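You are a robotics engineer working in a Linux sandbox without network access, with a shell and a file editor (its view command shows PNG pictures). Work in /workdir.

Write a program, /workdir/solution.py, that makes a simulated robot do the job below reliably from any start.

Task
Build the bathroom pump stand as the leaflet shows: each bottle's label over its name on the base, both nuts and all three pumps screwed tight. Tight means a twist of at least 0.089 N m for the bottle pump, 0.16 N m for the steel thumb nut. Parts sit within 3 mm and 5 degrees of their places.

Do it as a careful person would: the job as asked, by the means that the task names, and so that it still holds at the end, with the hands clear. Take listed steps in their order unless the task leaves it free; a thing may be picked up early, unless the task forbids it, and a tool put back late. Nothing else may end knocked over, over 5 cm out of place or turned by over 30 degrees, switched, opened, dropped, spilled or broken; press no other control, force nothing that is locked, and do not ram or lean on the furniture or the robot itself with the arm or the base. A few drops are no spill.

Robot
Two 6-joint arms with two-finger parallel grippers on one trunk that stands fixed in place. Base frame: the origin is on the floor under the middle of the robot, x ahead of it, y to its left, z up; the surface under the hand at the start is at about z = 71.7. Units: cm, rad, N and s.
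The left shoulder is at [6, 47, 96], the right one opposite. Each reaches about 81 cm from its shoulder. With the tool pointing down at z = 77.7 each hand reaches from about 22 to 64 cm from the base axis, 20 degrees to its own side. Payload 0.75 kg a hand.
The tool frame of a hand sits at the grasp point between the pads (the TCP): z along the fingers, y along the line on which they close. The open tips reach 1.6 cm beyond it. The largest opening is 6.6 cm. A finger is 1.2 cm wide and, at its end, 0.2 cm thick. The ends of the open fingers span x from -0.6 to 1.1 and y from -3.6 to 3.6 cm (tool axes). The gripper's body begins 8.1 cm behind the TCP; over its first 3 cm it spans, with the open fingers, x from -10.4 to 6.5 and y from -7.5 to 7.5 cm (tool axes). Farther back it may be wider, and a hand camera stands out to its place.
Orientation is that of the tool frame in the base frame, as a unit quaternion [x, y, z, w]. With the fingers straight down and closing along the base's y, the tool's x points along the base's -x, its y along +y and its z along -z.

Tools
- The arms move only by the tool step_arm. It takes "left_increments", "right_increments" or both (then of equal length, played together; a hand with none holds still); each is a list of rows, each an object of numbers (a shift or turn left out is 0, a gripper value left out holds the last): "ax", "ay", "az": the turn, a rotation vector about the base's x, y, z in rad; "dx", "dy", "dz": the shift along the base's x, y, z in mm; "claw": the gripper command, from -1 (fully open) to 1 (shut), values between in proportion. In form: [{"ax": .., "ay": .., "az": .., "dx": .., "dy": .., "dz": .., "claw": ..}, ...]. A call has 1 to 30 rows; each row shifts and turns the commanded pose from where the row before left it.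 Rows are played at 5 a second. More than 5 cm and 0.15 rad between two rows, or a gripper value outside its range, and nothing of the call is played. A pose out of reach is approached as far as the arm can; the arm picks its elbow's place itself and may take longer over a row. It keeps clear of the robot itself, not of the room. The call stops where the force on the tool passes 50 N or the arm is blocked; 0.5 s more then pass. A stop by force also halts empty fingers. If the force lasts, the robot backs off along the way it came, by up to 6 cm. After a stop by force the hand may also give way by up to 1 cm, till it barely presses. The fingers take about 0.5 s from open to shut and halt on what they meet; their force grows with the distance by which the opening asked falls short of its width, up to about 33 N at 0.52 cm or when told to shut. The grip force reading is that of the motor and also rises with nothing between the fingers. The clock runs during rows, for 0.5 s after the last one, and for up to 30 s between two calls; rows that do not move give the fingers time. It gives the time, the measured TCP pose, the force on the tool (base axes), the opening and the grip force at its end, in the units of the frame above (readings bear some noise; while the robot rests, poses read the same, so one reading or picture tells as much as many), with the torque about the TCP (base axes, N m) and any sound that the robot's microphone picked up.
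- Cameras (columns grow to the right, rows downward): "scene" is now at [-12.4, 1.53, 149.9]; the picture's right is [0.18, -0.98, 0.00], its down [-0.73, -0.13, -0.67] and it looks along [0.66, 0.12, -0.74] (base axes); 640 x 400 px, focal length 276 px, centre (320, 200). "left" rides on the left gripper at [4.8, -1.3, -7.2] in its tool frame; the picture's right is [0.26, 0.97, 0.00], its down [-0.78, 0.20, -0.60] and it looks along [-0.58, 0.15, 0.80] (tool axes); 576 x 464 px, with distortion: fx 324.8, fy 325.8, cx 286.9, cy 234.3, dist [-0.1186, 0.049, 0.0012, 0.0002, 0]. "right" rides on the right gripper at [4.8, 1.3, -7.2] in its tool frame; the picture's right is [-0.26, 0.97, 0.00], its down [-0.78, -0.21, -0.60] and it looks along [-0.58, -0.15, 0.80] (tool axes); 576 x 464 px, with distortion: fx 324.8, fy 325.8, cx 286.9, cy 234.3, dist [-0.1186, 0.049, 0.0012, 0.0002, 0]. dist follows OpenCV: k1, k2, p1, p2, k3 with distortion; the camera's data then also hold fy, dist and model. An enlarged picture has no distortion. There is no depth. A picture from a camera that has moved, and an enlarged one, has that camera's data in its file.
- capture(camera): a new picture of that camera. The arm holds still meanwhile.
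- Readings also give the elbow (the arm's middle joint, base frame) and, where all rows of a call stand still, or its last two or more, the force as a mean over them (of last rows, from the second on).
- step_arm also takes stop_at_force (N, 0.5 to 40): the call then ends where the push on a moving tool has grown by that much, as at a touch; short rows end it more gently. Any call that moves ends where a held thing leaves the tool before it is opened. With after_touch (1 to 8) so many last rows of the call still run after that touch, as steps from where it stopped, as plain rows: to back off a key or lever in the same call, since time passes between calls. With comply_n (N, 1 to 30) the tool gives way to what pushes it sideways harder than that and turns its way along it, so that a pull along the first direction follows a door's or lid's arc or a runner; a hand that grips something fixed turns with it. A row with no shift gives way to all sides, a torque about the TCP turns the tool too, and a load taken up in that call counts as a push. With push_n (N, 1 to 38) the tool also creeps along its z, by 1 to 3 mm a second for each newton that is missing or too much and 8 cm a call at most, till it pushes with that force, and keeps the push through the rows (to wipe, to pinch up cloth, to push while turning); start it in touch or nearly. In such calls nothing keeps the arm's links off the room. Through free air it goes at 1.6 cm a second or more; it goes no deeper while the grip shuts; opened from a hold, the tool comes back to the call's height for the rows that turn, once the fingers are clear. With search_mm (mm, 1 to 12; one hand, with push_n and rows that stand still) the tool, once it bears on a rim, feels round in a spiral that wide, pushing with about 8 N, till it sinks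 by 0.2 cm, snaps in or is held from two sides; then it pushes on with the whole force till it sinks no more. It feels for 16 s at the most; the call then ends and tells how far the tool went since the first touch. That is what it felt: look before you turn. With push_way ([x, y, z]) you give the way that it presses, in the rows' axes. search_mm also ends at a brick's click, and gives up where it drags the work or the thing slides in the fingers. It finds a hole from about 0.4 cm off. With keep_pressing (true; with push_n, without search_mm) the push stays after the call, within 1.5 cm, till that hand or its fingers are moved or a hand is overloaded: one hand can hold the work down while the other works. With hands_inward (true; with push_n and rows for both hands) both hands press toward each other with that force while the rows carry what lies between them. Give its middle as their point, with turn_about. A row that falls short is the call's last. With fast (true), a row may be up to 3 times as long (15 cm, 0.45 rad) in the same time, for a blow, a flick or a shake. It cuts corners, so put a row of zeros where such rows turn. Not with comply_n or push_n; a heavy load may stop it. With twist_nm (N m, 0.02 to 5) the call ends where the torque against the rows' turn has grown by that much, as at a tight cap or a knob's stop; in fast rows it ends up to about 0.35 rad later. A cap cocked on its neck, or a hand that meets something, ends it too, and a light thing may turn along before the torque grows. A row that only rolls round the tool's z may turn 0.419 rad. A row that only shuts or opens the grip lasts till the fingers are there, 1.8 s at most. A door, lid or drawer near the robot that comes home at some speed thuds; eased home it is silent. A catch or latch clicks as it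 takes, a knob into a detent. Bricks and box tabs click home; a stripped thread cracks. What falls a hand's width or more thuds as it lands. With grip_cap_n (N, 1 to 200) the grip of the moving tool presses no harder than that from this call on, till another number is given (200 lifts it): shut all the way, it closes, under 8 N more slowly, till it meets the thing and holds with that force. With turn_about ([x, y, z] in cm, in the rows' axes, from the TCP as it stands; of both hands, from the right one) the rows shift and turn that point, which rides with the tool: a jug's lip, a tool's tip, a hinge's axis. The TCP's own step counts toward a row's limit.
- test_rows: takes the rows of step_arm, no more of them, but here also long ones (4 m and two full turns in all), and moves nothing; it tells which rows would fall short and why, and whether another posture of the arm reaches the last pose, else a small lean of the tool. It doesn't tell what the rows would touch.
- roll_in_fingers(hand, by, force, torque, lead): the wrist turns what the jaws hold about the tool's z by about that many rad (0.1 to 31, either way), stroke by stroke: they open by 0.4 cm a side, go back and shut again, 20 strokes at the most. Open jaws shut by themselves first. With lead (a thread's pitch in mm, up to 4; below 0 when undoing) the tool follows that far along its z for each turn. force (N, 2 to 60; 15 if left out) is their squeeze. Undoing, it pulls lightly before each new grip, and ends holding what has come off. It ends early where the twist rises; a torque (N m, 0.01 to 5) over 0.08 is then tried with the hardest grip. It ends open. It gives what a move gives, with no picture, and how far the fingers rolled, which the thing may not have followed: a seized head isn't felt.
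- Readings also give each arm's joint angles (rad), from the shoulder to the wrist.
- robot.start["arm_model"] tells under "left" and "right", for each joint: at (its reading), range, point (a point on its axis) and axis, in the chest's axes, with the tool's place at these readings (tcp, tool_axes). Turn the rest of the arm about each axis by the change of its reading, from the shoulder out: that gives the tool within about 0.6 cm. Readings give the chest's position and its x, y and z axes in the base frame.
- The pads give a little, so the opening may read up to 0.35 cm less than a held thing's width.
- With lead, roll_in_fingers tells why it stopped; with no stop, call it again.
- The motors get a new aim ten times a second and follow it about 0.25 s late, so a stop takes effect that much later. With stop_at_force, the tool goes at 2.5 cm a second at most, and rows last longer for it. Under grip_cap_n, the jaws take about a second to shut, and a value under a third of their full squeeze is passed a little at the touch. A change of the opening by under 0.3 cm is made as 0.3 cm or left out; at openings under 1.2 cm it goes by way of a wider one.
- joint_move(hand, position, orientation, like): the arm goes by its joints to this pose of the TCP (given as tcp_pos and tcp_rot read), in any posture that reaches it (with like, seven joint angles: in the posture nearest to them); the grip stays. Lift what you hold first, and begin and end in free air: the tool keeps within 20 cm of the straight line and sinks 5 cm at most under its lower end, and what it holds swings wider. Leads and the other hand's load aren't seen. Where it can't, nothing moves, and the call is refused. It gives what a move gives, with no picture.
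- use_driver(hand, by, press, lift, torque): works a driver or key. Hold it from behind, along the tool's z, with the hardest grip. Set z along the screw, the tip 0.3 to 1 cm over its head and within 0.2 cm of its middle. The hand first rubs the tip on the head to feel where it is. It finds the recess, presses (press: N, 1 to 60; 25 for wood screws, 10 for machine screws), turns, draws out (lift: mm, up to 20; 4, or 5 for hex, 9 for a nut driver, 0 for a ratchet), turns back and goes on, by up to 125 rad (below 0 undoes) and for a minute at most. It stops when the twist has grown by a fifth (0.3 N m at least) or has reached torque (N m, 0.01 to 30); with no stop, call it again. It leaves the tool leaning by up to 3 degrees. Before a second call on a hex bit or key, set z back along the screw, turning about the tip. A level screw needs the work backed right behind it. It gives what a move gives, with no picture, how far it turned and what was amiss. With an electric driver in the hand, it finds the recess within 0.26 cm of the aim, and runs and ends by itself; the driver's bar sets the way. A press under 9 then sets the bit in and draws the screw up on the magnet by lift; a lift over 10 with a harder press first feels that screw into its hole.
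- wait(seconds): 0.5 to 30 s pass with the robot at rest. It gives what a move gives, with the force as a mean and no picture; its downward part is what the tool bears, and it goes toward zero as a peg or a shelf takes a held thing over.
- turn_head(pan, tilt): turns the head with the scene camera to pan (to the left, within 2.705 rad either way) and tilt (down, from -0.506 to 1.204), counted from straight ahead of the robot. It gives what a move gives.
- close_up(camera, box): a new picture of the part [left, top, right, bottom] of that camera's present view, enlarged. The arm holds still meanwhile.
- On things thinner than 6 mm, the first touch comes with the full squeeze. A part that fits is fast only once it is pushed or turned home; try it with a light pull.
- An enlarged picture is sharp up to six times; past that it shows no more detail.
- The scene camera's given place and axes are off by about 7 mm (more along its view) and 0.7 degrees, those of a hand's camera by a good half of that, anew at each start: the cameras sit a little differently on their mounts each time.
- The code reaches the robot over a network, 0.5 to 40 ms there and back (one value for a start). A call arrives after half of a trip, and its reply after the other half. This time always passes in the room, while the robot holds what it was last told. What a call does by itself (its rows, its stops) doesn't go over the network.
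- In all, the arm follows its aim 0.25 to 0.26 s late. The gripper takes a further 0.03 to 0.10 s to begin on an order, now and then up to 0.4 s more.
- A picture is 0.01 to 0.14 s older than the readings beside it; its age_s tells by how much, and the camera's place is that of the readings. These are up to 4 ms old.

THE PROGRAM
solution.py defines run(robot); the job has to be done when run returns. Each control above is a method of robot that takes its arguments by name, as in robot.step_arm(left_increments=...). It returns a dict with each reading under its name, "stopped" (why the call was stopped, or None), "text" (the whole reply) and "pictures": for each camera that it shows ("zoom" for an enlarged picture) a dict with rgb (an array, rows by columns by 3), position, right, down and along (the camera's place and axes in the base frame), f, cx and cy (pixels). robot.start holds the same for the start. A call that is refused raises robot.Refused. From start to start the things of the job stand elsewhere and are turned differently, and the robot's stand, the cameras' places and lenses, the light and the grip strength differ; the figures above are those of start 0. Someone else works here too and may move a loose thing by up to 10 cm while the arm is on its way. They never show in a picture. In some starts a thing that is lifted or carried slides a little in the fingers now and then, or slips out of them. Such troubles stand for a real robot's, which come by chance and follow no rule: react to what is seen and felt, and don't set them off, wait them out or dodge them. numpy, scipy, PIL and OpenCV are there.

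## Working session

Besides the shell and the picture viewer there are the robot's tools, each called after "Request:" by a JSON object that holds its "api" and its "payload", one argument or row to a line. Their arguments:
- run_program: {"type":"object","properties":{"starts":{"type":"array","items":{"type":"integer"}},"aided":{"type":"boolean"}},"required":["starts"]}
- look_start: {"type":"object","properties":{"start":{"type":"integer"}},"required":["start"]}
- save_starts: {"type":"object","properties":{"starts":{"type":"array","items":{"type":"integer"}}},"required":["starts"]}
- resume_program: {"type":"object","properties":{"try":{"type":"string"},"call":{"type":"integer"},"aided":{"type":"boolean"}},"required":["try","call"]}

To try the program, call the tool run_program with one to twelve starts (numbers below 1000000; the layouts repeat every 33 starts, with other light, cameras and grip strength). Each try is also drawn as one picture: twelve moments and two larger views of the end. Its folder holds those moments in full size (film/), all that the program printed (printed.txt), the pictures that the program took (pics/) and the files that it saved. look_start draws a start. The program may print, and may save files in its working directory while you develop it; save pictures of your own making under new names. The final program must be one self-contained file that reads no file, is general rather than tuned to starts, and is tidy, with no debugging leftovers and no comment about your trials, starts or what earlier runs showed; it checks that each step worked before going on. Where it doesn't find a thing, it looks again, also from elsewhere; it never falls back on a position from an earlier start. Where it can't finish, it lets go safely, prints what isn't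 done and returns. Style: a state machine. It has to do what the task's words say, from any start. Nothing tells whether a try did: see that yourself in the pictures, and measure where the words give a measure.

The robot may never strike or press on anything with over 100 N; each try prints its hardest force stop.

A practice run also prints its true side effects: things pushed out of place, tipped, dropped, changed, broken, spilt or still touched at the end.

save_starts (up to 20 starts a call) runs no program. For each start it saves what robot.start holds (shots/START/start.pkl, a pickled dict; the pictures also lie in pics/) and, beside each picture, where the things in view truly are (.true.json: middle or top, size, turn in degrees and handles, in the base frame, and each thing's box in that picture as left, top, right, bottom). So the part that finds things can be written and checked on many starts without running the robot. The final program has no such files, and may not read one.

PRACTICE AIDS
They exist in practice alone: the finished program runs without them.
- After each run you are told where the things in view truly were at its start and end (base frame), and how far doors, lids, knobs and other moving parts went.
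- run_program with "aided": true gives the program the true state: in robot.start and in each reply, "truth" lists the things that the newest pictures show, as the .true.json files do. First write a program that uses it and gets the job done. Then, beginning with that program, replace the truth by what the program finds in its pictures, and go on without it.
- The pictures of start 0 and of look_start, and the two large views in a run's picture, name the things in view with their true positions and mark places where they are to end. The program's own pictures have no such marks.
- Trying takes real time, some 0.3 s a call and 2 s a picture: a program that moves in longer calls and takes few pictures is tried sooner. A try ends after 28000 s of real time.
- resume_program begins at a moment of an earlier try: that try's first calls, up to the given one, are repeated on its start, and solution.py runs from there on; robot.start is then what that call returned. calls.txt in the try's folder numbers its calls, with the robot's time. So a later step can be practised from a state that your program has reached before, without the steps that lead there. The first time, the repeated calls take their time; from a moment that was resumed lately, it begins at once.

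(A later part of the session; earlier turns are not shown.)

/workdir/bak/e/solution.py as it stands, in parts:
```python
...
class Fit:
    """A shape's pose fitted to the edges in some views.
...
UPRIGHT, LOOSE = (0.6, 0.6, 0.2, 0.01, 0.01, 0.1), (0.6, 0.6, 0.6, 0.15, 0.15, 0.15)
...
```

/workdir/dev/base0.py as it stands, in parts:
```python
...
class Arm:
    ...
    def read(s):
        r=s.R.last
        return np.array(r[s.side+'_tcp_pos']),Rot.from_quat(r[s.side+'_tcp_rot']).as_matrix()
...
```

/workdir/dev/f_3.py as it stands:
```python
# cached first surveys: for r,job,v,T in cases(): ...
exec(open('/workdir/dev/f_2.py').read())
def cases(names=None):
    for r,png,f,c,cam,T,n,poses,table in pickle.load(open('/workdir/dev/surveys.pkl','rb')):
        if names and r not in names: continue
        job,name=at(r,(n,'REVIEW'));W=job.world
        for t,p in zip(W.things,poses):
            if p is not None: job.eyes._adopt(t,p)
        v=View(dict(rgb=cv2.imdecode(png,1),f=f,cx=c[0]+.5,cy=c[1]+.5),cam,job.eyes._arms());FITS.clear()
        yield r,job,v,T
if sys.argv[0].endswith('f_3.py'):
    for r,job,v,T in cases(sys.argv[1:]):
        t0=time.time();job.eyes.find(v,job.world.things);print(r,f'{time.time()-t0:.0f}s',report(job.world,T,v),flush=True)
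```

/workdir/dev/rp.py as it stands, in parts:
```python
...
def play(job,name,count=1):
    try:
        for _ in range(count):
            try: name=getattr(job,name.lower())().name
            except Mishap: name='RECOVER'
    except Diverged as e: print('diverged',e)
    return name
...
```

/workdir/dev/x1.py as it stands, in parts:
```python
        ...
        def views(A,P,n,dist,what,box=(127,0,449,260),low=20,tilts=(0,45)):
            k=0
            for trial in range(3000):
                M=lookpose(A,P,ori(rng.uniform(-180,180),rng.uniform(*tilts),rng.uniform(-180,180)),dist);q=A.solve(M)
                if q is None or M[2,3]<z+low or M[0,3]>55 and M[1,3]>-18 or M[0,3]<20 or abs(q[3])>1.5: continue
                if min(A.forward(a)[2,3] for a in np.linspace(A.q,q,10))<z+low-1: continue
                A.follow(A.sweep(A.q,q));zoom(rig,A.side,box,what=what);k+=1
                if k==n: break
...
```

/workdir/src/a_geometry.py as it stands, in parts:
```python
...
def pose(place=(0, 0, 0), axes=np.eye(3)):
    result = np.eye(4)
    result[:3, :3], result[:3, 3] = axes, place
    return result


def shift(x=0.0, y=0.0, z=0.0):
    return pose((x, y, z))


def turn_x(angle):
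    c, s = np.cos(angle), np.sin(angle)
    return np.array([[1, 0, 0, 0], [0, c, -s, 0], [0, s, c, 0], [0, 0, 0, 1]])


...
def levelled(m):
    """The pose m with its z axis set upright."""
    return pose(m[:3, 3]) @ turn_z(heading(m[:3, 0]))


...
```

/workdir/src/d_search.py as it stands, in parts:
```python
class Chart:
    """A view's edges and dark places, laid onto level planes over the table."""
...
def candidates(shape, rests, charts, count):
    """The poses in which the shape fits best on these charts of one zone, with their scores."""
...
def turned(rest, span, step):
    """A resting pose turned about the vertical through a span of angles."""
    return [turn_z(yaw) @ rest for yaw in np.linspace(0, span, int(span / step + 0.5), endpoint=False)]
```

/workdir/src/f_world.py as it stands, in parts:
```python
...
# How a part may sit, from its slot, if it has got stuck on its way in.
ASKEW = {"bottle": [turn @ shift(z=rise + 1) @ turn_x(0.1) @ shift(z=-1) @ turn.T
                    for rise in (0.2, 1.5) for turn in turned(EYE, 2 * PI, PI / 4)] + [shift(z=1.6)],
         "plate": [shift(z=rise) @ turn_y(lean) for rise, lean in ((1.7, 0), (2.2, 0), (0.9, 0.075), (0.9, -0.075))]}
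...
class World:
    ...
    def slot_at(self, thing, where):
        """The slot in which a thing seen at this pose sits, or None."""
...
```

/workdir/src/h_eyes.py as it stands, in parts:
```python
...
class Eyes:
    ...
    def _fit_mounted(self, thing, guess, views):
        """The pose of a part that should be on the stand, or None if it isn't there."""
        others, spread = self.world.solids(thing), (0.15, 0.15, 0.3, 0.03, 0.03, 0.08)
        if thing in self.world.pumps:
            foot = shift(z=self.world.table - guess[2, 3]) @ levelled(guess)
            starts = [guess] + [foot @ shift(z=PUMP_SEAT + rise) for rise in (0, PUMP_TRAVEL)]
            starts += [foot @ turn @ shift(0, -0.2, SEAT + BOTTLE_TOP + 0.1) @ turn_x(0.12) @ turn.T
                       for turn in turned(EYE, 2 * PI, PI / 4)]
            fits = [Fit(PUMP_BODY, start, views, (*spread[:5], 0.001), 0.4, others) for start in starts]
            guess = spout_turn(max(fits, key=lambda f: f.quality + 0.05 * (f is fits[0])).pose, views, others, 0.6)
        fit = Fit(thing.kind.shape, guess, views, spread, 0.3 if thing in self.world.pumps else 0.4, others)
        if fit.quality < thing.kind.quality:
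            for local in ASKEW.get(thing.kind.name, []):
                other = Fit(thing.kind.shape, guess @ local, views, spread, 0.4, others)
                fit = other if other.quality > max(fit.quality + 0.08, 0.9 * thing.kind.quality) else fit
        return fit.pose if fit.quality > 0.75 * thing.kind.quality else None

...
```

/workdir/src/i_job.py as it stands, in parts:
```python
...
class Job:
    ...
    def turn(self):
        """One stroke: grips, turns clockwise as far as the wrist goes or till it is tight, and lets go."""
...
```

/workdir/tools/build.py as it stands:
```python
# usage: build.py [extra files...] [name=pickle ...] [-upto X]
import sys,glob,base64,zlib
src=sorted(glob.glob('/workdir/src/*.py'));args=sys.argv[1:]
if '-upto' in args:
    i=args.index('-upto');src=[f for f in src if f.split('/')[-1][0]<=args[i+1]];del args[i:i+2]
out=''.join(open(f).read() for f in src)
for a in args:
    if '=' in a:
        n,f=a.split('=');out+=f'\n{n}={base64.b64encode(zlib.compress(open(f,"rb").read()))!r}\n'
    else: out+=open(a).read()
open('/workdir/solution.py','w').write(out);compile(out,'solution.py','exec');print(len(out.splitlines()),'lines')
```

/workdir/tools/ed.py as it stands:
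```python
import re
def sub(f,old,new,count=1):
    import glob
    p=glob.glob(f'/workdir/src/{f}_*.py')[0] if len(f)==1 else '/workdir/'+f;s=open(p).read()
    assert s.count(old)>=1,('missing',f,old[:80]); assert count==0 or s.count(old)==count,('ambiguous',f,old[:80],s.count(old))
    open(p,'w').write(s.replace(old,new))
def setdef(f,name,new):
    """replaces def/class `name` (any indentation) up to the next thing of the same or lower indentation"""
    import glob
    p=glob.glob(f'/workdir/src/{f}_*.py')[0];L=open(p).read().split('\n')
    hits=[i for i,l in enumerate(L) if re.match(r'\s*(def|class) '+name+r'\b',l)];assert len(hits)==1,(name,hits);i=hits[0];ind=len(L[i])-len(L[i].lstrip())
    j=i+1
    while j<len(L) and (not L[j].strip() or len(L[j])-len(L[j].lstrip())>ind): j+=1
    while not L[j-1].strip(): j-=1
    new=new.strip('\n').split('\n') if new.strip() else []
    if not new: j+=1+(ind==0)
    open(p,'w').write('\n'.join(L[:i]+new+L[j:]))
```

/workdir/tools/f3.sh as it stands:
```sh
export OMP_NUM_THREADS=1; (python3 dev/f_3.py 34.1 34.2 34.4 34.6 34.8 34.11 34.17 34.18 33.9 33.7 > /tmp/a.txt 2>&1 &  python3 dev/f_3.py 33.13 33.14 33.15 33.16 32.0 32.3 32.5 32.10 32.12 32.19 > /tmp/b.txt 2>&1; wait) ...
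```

```bash
cd /workdir && cat > /tmp/e5.py <<'E'
exec(open('/workdir/tools/ed.py').read())
sub('h','''        if fit.quality < thing.kind.quality:
            for local in ASKEW.get(thing.kind.name, []):
                other = Fit(thing.kind.shape, guess @ local, views, spread, 0.4, others)
''','''        if fit.quality < thing.kind.quality and thing.kind.name in ASKEW:
            chart = Chart(views[-1], (guess[:2, 3] - 1.8, guess[:2, 3] + 1.8), self.world.table, others)
            upright = levelled(pose((0, 0, guess[2, 3] - self.world.table), guess[:3, :3]))
            starts = [found for local in ASKEW[thing.kind.name]
                      for found in candidates(thing.kind.patterns[0], [upright @ local], [chart], 1)]
            for _, start in sorted(starts, key=lambda pair: -pair[0])[:10]:
                other = Fit(thing.kind.shape, start, views, LOOSE, 0.5, others)
''')
sub('f','''ASKEW = {"bottle": [turn @ shift(z=rise + 1) @ turn_x(0.1) @ shift(z=-1) @ turn.T
                    for rise in (0.2, 1.5) for turn in turned(EYE, 2 * PI, PI / 4)] + [shift(z=1.6)],''','''ASKEW = {"bottle": [shift(z=rise) @ turn @ turn_x(lean) @ turn.T for turn in turned(EYE, 2 * PI, PI / 8)
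                    for rise, lean in ((0.1, 0.06), (0.2, 0.11), (1.5, 0.1), (1.3, 0.2))] + [shift(z=1.6)],''')
E
python3 /tmp/e5.py; cat > /tmp/t11.py <<'E'
exec(open('/workdir/dev/f_4.py').read())
job,name=at('34.6',(205,'REVIEW'));_ECHO[0]=True;n=play(job,name,2);print(n)
t=job.thing;t.examined=t.front_known=True;print(job.world.slot_at(t,t.pose));print(play(job,'CHOOSE'))
E
python3 /tmp/t11.py | cut -c1-170 | tail -20
```

```text
 211      0   fit<new>  q0.80 n96 d[0.13 -0.29 0.02|0.0 -0.0 0.2] 
 212      0   fit<new> BOTTLE q0.19 n134 d[0.02 0.04 0.04|0.1 0.1 -0.1] 
 212      0   fit<new> BOTTLE q0.71 n139 d[-0.09 -0.20 -0.52|-0.9 1.6 -0.8] 
 212      0   fit<new> BOTTLE q0.70 n140 d[0.12 -0.15 -0.37|-0.3 1.2 -1.5] 
 212      0   fit<new> BOTTLE q0.69 n145 d[-0.68 -0.12 -0.32|-0.2 4.7 -3.7] 
 212      0   fit<new> BOTTLE q0.72 n140 d[0.26 -0.11 -0.22|-0.5 -0.4 -1.5] 
 212      0   fit<new> BOTTLE q0.74 n137 d[-0.23 0.09 -0.05|0.3 1.4 -0.3] 
 212      0   fit<new> BOTTLE q0.74 n140 d[0.02 -0.20 0.39|-1.1 -2.5 -0.9] 
 212      0   fit<new> BOTTLE q0.76 n137 d[0.00 0.12 0.11|-0.0 -0.9 -0.4] 
 212      0   fit<new> BOTTLE q0.76 n134 d[-0.83 0.08 -0.99|1.5 6.5 -0.1] 
 212      0   fit<new> BOTTLE q0.73 n140 d[0.34 -0.11 -0.26|-1.6 -2.5 -1.2] 
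 212      0   fit<new> BOTTLE q0.74 n137 d[-0.22 -0.31 0.02|-2.5 1.3 -0.2] 
 212      0  fit_mounted body (6.21,-0.69,1.78 y-0.8 t6.2) TRUE z1.0 y0 t6 
 212      0  find leaflet(75,13) holder(58,-33) base(41,-4) body(41,-10) plate(55,8) nut0(42,-38) nut1(61,-13) pump0(50,-27) pump1(46,-42) pump2(52,-45) 
 212      0 CHOOSE body
EXAMINE
None
 212      0 CHOOSE body
 212      0  route body r w4.6 t6 o2.0 c0.3 @41,-10 -> r w4.6 t0 o2.0 c0.4 slot6 
GRASP
```

```bash
cd /workdir && cat src/g_plan.py
```

```text
# ---------------------------------------------------------------------------------------------
# Planning grasps and ways
# ---------------------------------------------------------------------------------------------

FREE, TIGHT = 2.0, 0.15
PARK = np.array([-0.9, -0.6, 2.05, 0.0, 1.7, 0.0])
HAND_CORNERS = np.c_[np.vstack([box_corners((-0.15, -0.9, 1.0), (0.87, 0.9, 1.6)), PALM.corners]), np.ones(40)]
# The play that the joints need for aiming a part at the stand.
STAND_PLAY = np.array([0.05, 0.07, 0.15, 0.05, 0.05, 0.08, 0.03])
# How far a thing is lifted straight up to come free of the stand.
DRAW = {"bottle": 3.0, "plate": 3.2, "nut": 1.6, "pump": 11.3, "holder": 0.8}

# A grasp: the tool's pose in the thing's frame, the width between the pads, and if it suits the stand.
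Grasp = collections.namedtuple("Grasp", "tool width cost mounts", defaults=(0.0, True))
Load = collections.namedtuple("Load", "thing grasp body origin")
# A visit takes or leaves a thing at a pose. Its two ways are shifts that lead out to free air.
Visit = collections.namedtuple("Visit", "arm grasp where slot opening empty_way loaded_way cost")


def pinches(point, width, depth, closings, leans, cost=0.0, pad=PAD_X, cant=0.0):
    """Grasps round a point, closing across the thing's z and leaning about the line of closing."""
    return [Grasp(pose(point) @ turn_z(2 * PI * k / closings) @ turn_x(cant) @ turn_y(PI + lean)
                  @ shift(-pad, 0, -depth), width, cost + 0.8 * abs(lean) + 12 * abs(cant))
            for k in range(closings) for lean in sorted({s * rad(a) for a in leans for s in (-1, 1)})]


@functools.lru_cache(None)
def grasps_of(name):
    """The grasps of a kind of thing in which the fingers touch it with their pads alone."""
    if name == "bottle":
        found = (pinches((0, 0, 10.2), 2 * BOTTLE_HALF, 0.7, 4, (0, 20, 45, 65, 90))
                 + pinches((0, 0, 12.6), 2 * NECK_RADIUS, 1.0, 24, (0, 20, 40, 55), 0.6))
        found += [grasp._replace(mounts=False) for z, cost in ((6, 1), (2.5, 2))
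                  for grasp in pinches((0, 0, z), 2 * BOTTLE_HALF, 0.7, 4, (45, 65, 90, 115, 135), cost)]
    elif name == "plate":
        found = [grasp for x in (0, -3.1, 3.1, -6, 6) for cant in (0, -0.13, 0.13, -0.26, 0.26)
                 for grasp in pinches((x, 0, 0.25), 4.8, 1.1 - 2.4 * abs(cant), 2, (0, 15, 30, 42), 0.4 * abs(x), cant=cant)]
        found += [grasp for x in (0, -3.1, 3.1) for grasp in pinches((x, 0, 0.4), 4.8, 1.37, 2, (0,), 4 + abs(x))]
    elif name == "holder":
        found = [grasp for x in (0, -2, 2, -4, 4) for cant in (0, -0.15, 0.15)
                 for grasp in pinches((x, 0, 10.3), 5.0, 0.7 - 2.5 * abs(cant), 2, (0, 15, 30, 45), 0.6 * abs(x), cant=cant)]
        found += [grasp for x in (-10.65, 10.65) for grasp in pinches((x, 0, 5), 5.0, 0.7, 2, (60, 90, 120), 2)
                  if grasp.tool[0, 2] * x < 0]
    elif name == "nut":
        found = (pinches((0, 0, 0.9), 2 * NUT_RADIUS, 1.0, 24, (0,), pad=0)
                 + pinches((0, 0, 0.95), 2 * NUT_RADIUS, 1.1, 24, (20, 40, 55), 0.3))
    else:
        found = pinches((0, 0, 0.8), 2 * COLLAR_RADIUS, 1.0, 24, (105, 120, 140), -1)
        for z, width, cost in ((-1.25, 1.12, 1), (-4.5, 0.44, 3), (-8, 0.44, 4)):
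            found += pinches((0, 0, z), width, 1.0, 24, (40, 65, 90, 115, 140), cost)
        found += [Grasp(turn @ shift(1.15, 0, 0.8) @ turn_y(-PI / 2) @ turn_z(s * PI / 2) @ shift(-PAD_X, 0, -1.2),
                        COLLAR_TOP, 3.5) for turn in turned(EYE, 2 * PI, PI / 12) for s in (-1, 1)]
        found = [grasp._replace(mounts=False) for grasp in found]
        found += pinches((0, 0, 0.8), 2 * COLLAR_RADIUS, 1.0, 24, (30, 45, 60, 75, 90), -0.4)
    body = KINDS[name].shape.solid
    return [g for g in found if fingers_solid(round(g.width + 0.5, 1)).at(g.tool).gap(body, 0.3) > 0.12]


class Planner:
    def __init__(self, arms, world):
        self.arms, self.world = arms, world

    def room(self, arm, q, opening, obstacles, limit=FREE, load=None, floor=None):
        """The least room round the hand, the forearm and the load, up to a limit."""
        parts = list(zip(arm.parts(q, opening), (0, 0.6, 0.8)))
        if load:
            parts.append((load.body.at(arm.forward(q) @ inv(load.grasp.tool)), 0))
        for part, margin in parts:
            height = part.low[2] - margin - (self.world.table if floor is None else floor)
            limit = min(limit, height if height < TIGHT else max(1, height - 1))
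            for obstacle in obstacles:
                limit = min(limit, part.gap(obstacle, max(limit, 0) + margin + 0.01) - margin)
        return limit

    def _walk(self, arm, tool, offsets, opening, obstacles, floor, least, carried):
        """Yields for one shift of the hand after another its room, and if all is free there, till it is barred."""
        joints = arm.inverse(np.array([pose(offset) @ tool for offset in offsets]))
        for offset, q, usable in zip(offsets, joints, arm.passable(joints) & (arm.slack(joints).min(1) > least - 0.12)):
            room = free = self.room(arm, q, opening, obstacles, floor=floor) if usable else -np.inf
            if room < least:
                return
            if carried:
                solid = carried[0].at(pose(offset))
                gaps = np.array([solid.gap(obstacle, FREE) for obstacle in obstacles])
                if (gaps < carried[1]).any():
                    return
                free = min(room, gaps.min(), solid.low[2] - floor - 1)
            yield room, free >= FREE

    def way_out(self, arm, tool, opening, obstacles, floor, least=TIGHT, lift=0.0, carried=None):
        """The shifts that lead the hand up by lift and on to free air, with their cost; or None.

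        carried is the solid in the hand, with the gap that it has to keep from each obstacle.
        """
        setting = opening, obstacles, floor, least
        rise = spaced((0, 0, 0), UP * lift, 0.4 if lift < 1 else 1.2)
        rooms = [room for room, _ in self._walk(arm, tool, rise, *setting, carried if lift < 1 else None)]
        if len(rooms) < len(rise):
            return None
        back, home = -tool[:3, 2], unit((arm.shoulder - tool[:3, 3]) * (1, 1, 0))
        directions = [(0, UP), (0.3, back)] if carried else [(0, back), (0.3, UP)]
        directions.append((0.5, unit(UP + 0.5 * home)))
        if carried or least < 0:
            level = [turn_z(angle)[:3, :3] @ home for angle in rad([0, 30, -30, 60, -60, 90, -90, 135, -135, 180])]
            directions += [(0.8, way) for way in level] + [(1.0, unit(way + 0.7 * UP)) for way in level]
        best = None
        for extra, direction in directions:
            offsets = rise[-1] + np.outer((0.5, 1, 1.6, 2.3, *np.arange(3, 24, 1.3)), direction)
            tightest = min(rooms)
            for offset, (room, free) in zip(offsets, self._walk(arm, tool, offsets, *setting, carried)):
                tightest = min(tightest, room)
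                cost = extra + 3 * max(0, 1 - tightest) ** 2 + 0.02 * norm(offset)
                if best and cost > best[1] - 0.1:
                    break
                if free:
                    best = ([rise[-1], offset] if lift else [offset]), cost
                    break
        return best

    def visit(self, arm, thing, grasp, where, slot=None, bold=False):
        """How the arm gets to and from the thing at this pose, or None. Bold, it may nudge small parts."""
        tool, solid = where @ grasp.tool, self.world.body(thing).at(where)
        small = [t for t in self.world.nuts + self.world.pumps if bold and t.slot is None]
        others, floor = self.world.solids(thing, *small), min(self.world.table, solid.low[2])
        q, least = arm.inverse(tool), 0 if bold else TIGHT
        openings = [min(FULL_OPENING, grasp.width + play) for play in (2.2, 1.4, 0.8)]
        rooms = [self.room(arm, q, opening, others + [solid], floor=floor) for opening in openings]
        opening = openings[int(np.argmax(rooms))]
        empty = max(rooms) >= least and self.way_out(arm, tool, opening, others + [solid], floor, least)
        if not empty:
            return None
        if self.world.on_stand(where):
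            lifts, gaps = [DRAW[thing.kind.name]], 0.6
        else:
            lifts, gaps = [0.8, 0], np.array([solid.gap(other, 0.5) for other in others]) - (0.3 if bold else 0.06)
        for extra, lift in enumerate(lifts):
            loaded = self.way_out(arm, tool, grasp.width, others, floor, least, lift, (solid, gaps))
            if loaded:
                return Visit(arm, grasp, where, slot, opening, empty[0], loaded[0], empty[1] + loaded[1] + extra)
        return None

    def _strains(self, poses, grasps, lift):
        """For each pose, and each grasp by each arm, the strain of being there and a little above."""
        tools, costs = np.array([g.tool for g in grasps]), np.array([g.cost for g in grasps])
        result = np.full((len(poses), len(self.arms), len(grasps)), np.inf)
        for row, where in zip(result, poses):
            placed = where @ tools
            fits = (placed[:, 2] @ HAND_CORNERS.T).min(1) > self.world.table - 0.3
            play = STAND_PLAY if self.world.on_stand(where) else 0.03
            if self.world.on_stand(where):
                fits &= [g.mounts for g in grasps]
            both = np.array([placed[fits], shift(z=lift) @ placed[fits]])
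            for cells, arm in zip(row, self.arms):
                cells[fits] = arm.strain(arm.inverse(both), play).max(0) + costs[fits]
        return result.reshape(len(poses), -1)

    def can_take(self, thing):
        grasps = grasps_of(thing.kind.name)
        strains = self._strains([thing.pose], grasps, 0.8)[0]
        hands = list(itertools.product(self.arms, grasps))
        return any(self.visit(hands[k][0], thing, hands[k][1], thing.pose) for k in strains.argsort() if strains[k] < 20)

    def blockers(self, thing):
        """The loose things that have to go before this one can be taken, the nearest first."""
        movable = self.world.loose + [self.world.holder]
        gaps = {t: thing.solid.gap(t.solid, 18) for t in movable if t.solid and t is not thing}
        result = sorted((t for t in gaps if gaps[t] < 18), key=lambda t: (t is not self.world.holder, -gaps[t]))
        for spared in [None] + result:
            with self.world.supposing(gone=[t for t in result if t is not spared]):
                free = self.can_take(thing)
            if free:
                result = [t for t in result if t is not spared]
            elif spared is None:
                return []
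        return sorted(result, key=gaps.get)

    def route(self, thing, bearer=None, aside=None, bold=False):
        """The first two visits of the easiest way to bring a thing to its slot, or None.

        It may be put down and taken anew twice on its way. bearer is the arm that already holds
        it. With aside it first has to go to a place on the table that this function accepts.
        """
        grasps = grasps_of(thing.kind.name) + ([bearer.load.grasp] if bearer else [])
        hands = list(itertools.product(self.arms, grasps))
        slots, extra = self.world.slots(thing)
        poses = [[thing.pose], None, [self.world.base.pose @ slot for slot in slots]]
        costs = [self._strains(poses[0], grasps, 0.8), None,
                 self._strains(poses[2], grasps, DRAW[thing.kind.name] + 1) + np.c_[extra]]
        known, accepted = {}, {}
        if bearer:
            costs[0][0] = [0 if arm is bearer and grasp is bearer.load.grasp else np.inf for arm, grasp in hands]
            known[0, 0, costs[0].argmin()] = None
        for stages in ([0, 1, 2], [0, 1]) if aside else ([0, 2], [0, 1, 2], [0, 1, 1, 2]):
            if 1 in stages and poses[1] is None:
                poses[1], extra = self.world.spots(thing, bearer.load.origin if bearer else thing.pose)
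                if not poses[1] or not (bearer or bold or self.can_take(thing)):
                    return None
                costs[1] = self._strains(poses[1], grasps, 3.0) + np.c_[extra]
            shared = np.flatnonzero(sum(np.isfinite(costs[stage]).any(0) for stage in stages) > 1)
            tables = [None if table is None else table[:, shared] for table in costs]
            for _ in range(1200 if len(shared) else 0):
                chain = [(stages[layer], row, k) for layer, row, k in cheapest_chain([tables[s] for s in stages])]
                fresh = [key for key in chain if (*key[:2], shared[key[2]]) not in known]
                if not chain or len(accepted) > 40:
                    break
                if fresh:
                    stage, row, k = min(fresh, key=lambda key: key[0] == 1)
                    arm, grasp = hands[shared[k]]
                    visit = known[stage, row, shared[k]] = self.visit(
                        arm, thing, grasp, poses[stage][row], slots[row] if stage == 2 else None, bold)
                    tables[stage][row, k] += 0.7 * visit.cost - 0.5 if visit else np.inf
                    costs[stage][row, shared[k]] = tables[stage][row, k]
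                    continue
                row = chain[1][1]
                if not aside or accepted.setdefault(row, aside(poses[1][row])):
                    return [known[stage, row, shared[k]] for stage, row, k in chain[:2]]
                apart = norm((np.array(poses[1]) - poses[1][row]) * (8, 8, 8, 1), axis=(1, 2))
                for table in (tables[1], costs[1]):
                    table += np.c_[np.where(apart > 0, 1.5 * np.exp(-apart / 10), np.inf)]
        return None

    def escape(self, arm):
        """The shifts that lead from where the hand is to free air without getting tighter, or None."""
        tool, load = arm.tool, arm.load
        others = self.world.solids(load and load.thing)
        least = min(-0.1, self.room(arm, arm.q, arm.opening, others) - 0.2)
        lift, carried = 0, None
        if load:
            where = tool @ inv(load.grasp.tool)
            solid = load.body.at(where)
            carried = solid, np.array([solid.gap(other, 0.5) for other in others]) - 0.2
            if self.world.on_stand(where):
                seat = self.world.base.pose @ self.world.slots(load.thing)[0][0]
                lift = max(1, seat[2, 3] + DRAW[load.thing.kind.name] - where[2, 3])
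        found = self.way_out(arm, tool, arm.opening, others, self.world.table, least, lift, carried)
        return found and found[0]

    def travel(self, arm, goal, margin=4.0):
        """Joint angles, from the arm's own to the goal, between which it can glide, or None."""
        obstacles, opening = self.world.solids(arm.load and arm.load.thing), arm.opening
        ends = [arm.q, goal]
        places = [arm.forward(q)[:3, 3] for q in ends]
        rooms = [self.room(arm, q, opening, obstacles, margin, arm.load) - 0.4 for q in ends]

        def roomy(q):
            place = arm.forward(q)[:3, 3]
            need = min(margin, *(room + 0.12 * norm(place - end) for room, end in zip(rooms, places)))
            return self.room(arm, q, opening, obstacles, need, arm.load) >= need

        vias = [arm.solve(shift(z=z) @ arm.forward(q)) for q in ends for z in (4, 10)]
        for q, share in itertools.product(ends + [np.mean(ends, 0)], (0.2, 0.5, 1)):
            vias.append(q + share * (np.array([0, -0.45, 1.7, 0, 0, 0]) - q) * (0, 1, 1, 0, 0, 0))
        vias += [np.r_[q[0], -0.45, 1.7, 0, 1.5, q[5] / 2] for q in ends]
        scatter = np.random.default_rng(0).normal(size=(90, 6)) * np.outer(np.linspace(0.05, 0.3, 90), (1, 1, 1, 2, 2, 2))
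        nodes = list(ends)

        @functools.lru_cache(None)
        def open_between(a, b):
            path = arm.sweep(nodes[a], nodes[b], 2.0, 0.12)[:-1]
            return all((arm.slack(q) > -0.05).all() and roomy(q) for k in (0, 2, 1, 3) for q in path[k::4])

        for batch in (vias, np.vstack([q + scatter for q in ends])):
            nodes += [q for q in batch if q is not None and (arm.slack(q) > 0).all() and roomy(q)]
            scaled = np.array(nodes) * (1.5, 1.5, 1, 0.6, 0.6, 0.5)
            path = shortest_open_path(0.3 + norm(scaled[:, None] - scaled, axis=2), open_between)
            if path:
                return [nodes[k] for k in path]
        return None

    def stroke(self, thing, thread, turns, rise):
        """The best grip from above for one of these clockwise turns of a mounted thing, or None.

        Gives a visit, and the least and the most turn that the hand can make from it.
        """
        angles, options, opening = np.arange(-59, 60) * 0.1, [], thread.width + 1.4
        swings = np.array([nudged(thing.pose, np.r_[0, 0, 0, -angle * UP]) for angle in angles])
        for arm, closing, lean in itertools.product(self.arms, thread.closings, rad([0, -7, 7, -14, 14, -22, 22])):
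            tool = shift(z=thread.height - 1) @ turn_z(closing) @ turn_y(PI + lean) @ shift(-PAD_X, 0, -1)
            joints = arm.inverse(swings @ tool)
            strain = np.maximum(arm.strain(joints), arm.strain(arm.inverse(shift(z=rise) @ swings @ tool)))
            if np.isfinite(strain[59]):
                barred = ~np.isfinite(strain) | ~(np.abs(joints - joints[59])[:, 5] < np.abs(angles) + 0.5)
                span = [way * 0.1 * (np.argmax(np.r_[barred[59::way], True]) - 1) for way in (-1, 1)]
                for turn, angle in zip(turns, np.clip(turns, *span)):
                    cost = (25 * abs(lean) + abs(turn - angle) + 0.1 * abs(turn) + strain[59 + int(5 * angle)]
                            + 0.5 * norm(arm.q[:3] - joints[59, :3]))
                    if abs(angle) >= min(0.45, abs(turn)):
                        options.append((cost, arm, Grasp(tool, thread.width), angle, span))
        for _, arm, grasp, angle, span in sorted(options, key=lambda option: option[0])[:12]:
            ways = [self.way_out(arm, swings[k] @ grasp.tool, opening, obstacles, self.world.table)
                    for k, obstacles in ((59, self.world.solids()), (59 + int(10 * angle), self.world.solids(thing)))]
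            if all(ways):
                return Visit(arm, grasp, thing.pose, thing.slot, opening, ways[0][0], [rise * UP], 0), span
        return None

    def viewpoint(self, arm, points, distance, others, wish, margin=3.0):
        """Joint angles from which the hand's camera sees these points well, or None.

        wish gives a cost for each direction toward the camera and each posture.
        """
        middle = points.mean(0)
        sights = np.array([pose(middle) @ turn_z(azimuth) @ turn_y(PI + tilt) @ shift(z=-distance * farther)
                           for farther in (1, 1.3, 1.7) for tilt in rad([14, 30, 46, 60, 70])
                           for azimuth in np.arange(12) * PI / 6 + 6 * tilt])
        eyes = sights[:, :3, 3]
        rolls = np.array([roll @ turn_x(-0.31) @ inv(arm.camera_mount) for roll in turned(EYE, 2 * PI, PI / 8)])
        joints = arm.inverse(sights[:, None] @ rolls)
        moves = np.abs(joints - arm.q) @ (0.3, 0.3, 0.3, 0.15, 0.15, 0.12)
        costs = (0.5 * arm.strain(joints) + np.nan_to_num(moves + wish(unit(eyes - middle)[:, None], joints))
                 + 2.5 * (norm(eyes - middle, axis=1, keepdims=True) / distance - 1))
        obstacles, tested = self.world.solids(), set()
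        for _ in range(600):
            row, column = np.unravel_index(costs.argmin(), costs.shape)
            if costs[row, column] > 30:
                break
            if row not in tested:
                tested.add(row)
                hidden = np.any([solid.hides(points, eyes[row]) for solid in others], 0).mean()
                costs[row] += 6 * hidden if hidden < 0.85 else np.inf
            elif self.room(arm, joints[row, column], arm.opening, obstacles, margin) < margin:
                costs[row, column] = np.inf
            else:
                return joints[row, column]
        return None


def cheapest_chain(tables):
    """Picks a row in each table of costs, and a column that each table shares with the next.

    Gives (table, row, column) for both ends of each such link, or nothing if every chain is barred.
    """
    totals, links = np.zeros(len(tables[0])), []
    for before, after in zip(tables, tables[1:]):
        leaving = totals[:, None] + before
        arriving = leaving.min(0) + after
        totals = arriving.min(1)
        links.append((leaving.argmin(0), arriving.argmin(1)))
    row, chain = totals.argmin(), []
    if not np.isfinite(totals[row]):
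        return []
    for layer, (sources, columns) in reversed(list(enumerate(links))):
        column = columns[row]
        chain = [(layer, sources[column], column), (layer + 1, row, column)] + chain
        row = sources[column]
    return chain


def shortest_open_path(lengths, is_open):
    """The shortest chain of open links from node 0 to node 1, or None."""
    for _ in range(900):
        totals, before = dijkstra(lengths, indices=0, return_predecessors=True)
        if np.isinf(totals[1]):
            break
        path = [1]
        while path[0]:
            path.insert(0, before[path[0]])
        shut = next((link for link in sorted(zip(path, path[1:]), key=min) if not is_open(*link)), None)
        if not shut:
            return path
        lengths[shut] = np.inf
    return None
```

```bash
cd /workdir && python3 - <<'E'
exec(open('/workdir/tools/ed.py').read())
sub('h','other = Fit(thing.kind.shape, start, views, LOOSE, 0.5, others)','other = Fit(thing.kind.shape, start, views, (0.5, 0.5, 0.1, 0.1, 0.1, 0.1), 0.5, others)')
E
python3 /tmp/t11.py | cut -c1-170 | tail -8; python3 tools/build.py dev/trace.py
```

```text
 212      0  fit_mounted body (6.29,-0.69,1.02 y-0.4 t6.2) TRUE z1.0 y0 t6 
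 212      0  find leaflet(75,13) holder(58,-33) base(41,-4) body(41,-11) plate(55,8) nut0(42,-38) nut1(61,-13) pump0(50,-27) pump1(46,-42) pump2(52,-45) 
 212      0 CHOOSE body
EXAMINE
None
 212      0 CHOOSE body
 212      0  route body r w4.6 t6 o2.0 c0.4 @41,-11 -> r w4.6 t0 o2.0 c0.4 slot6 
GRASP
2916 lines
```

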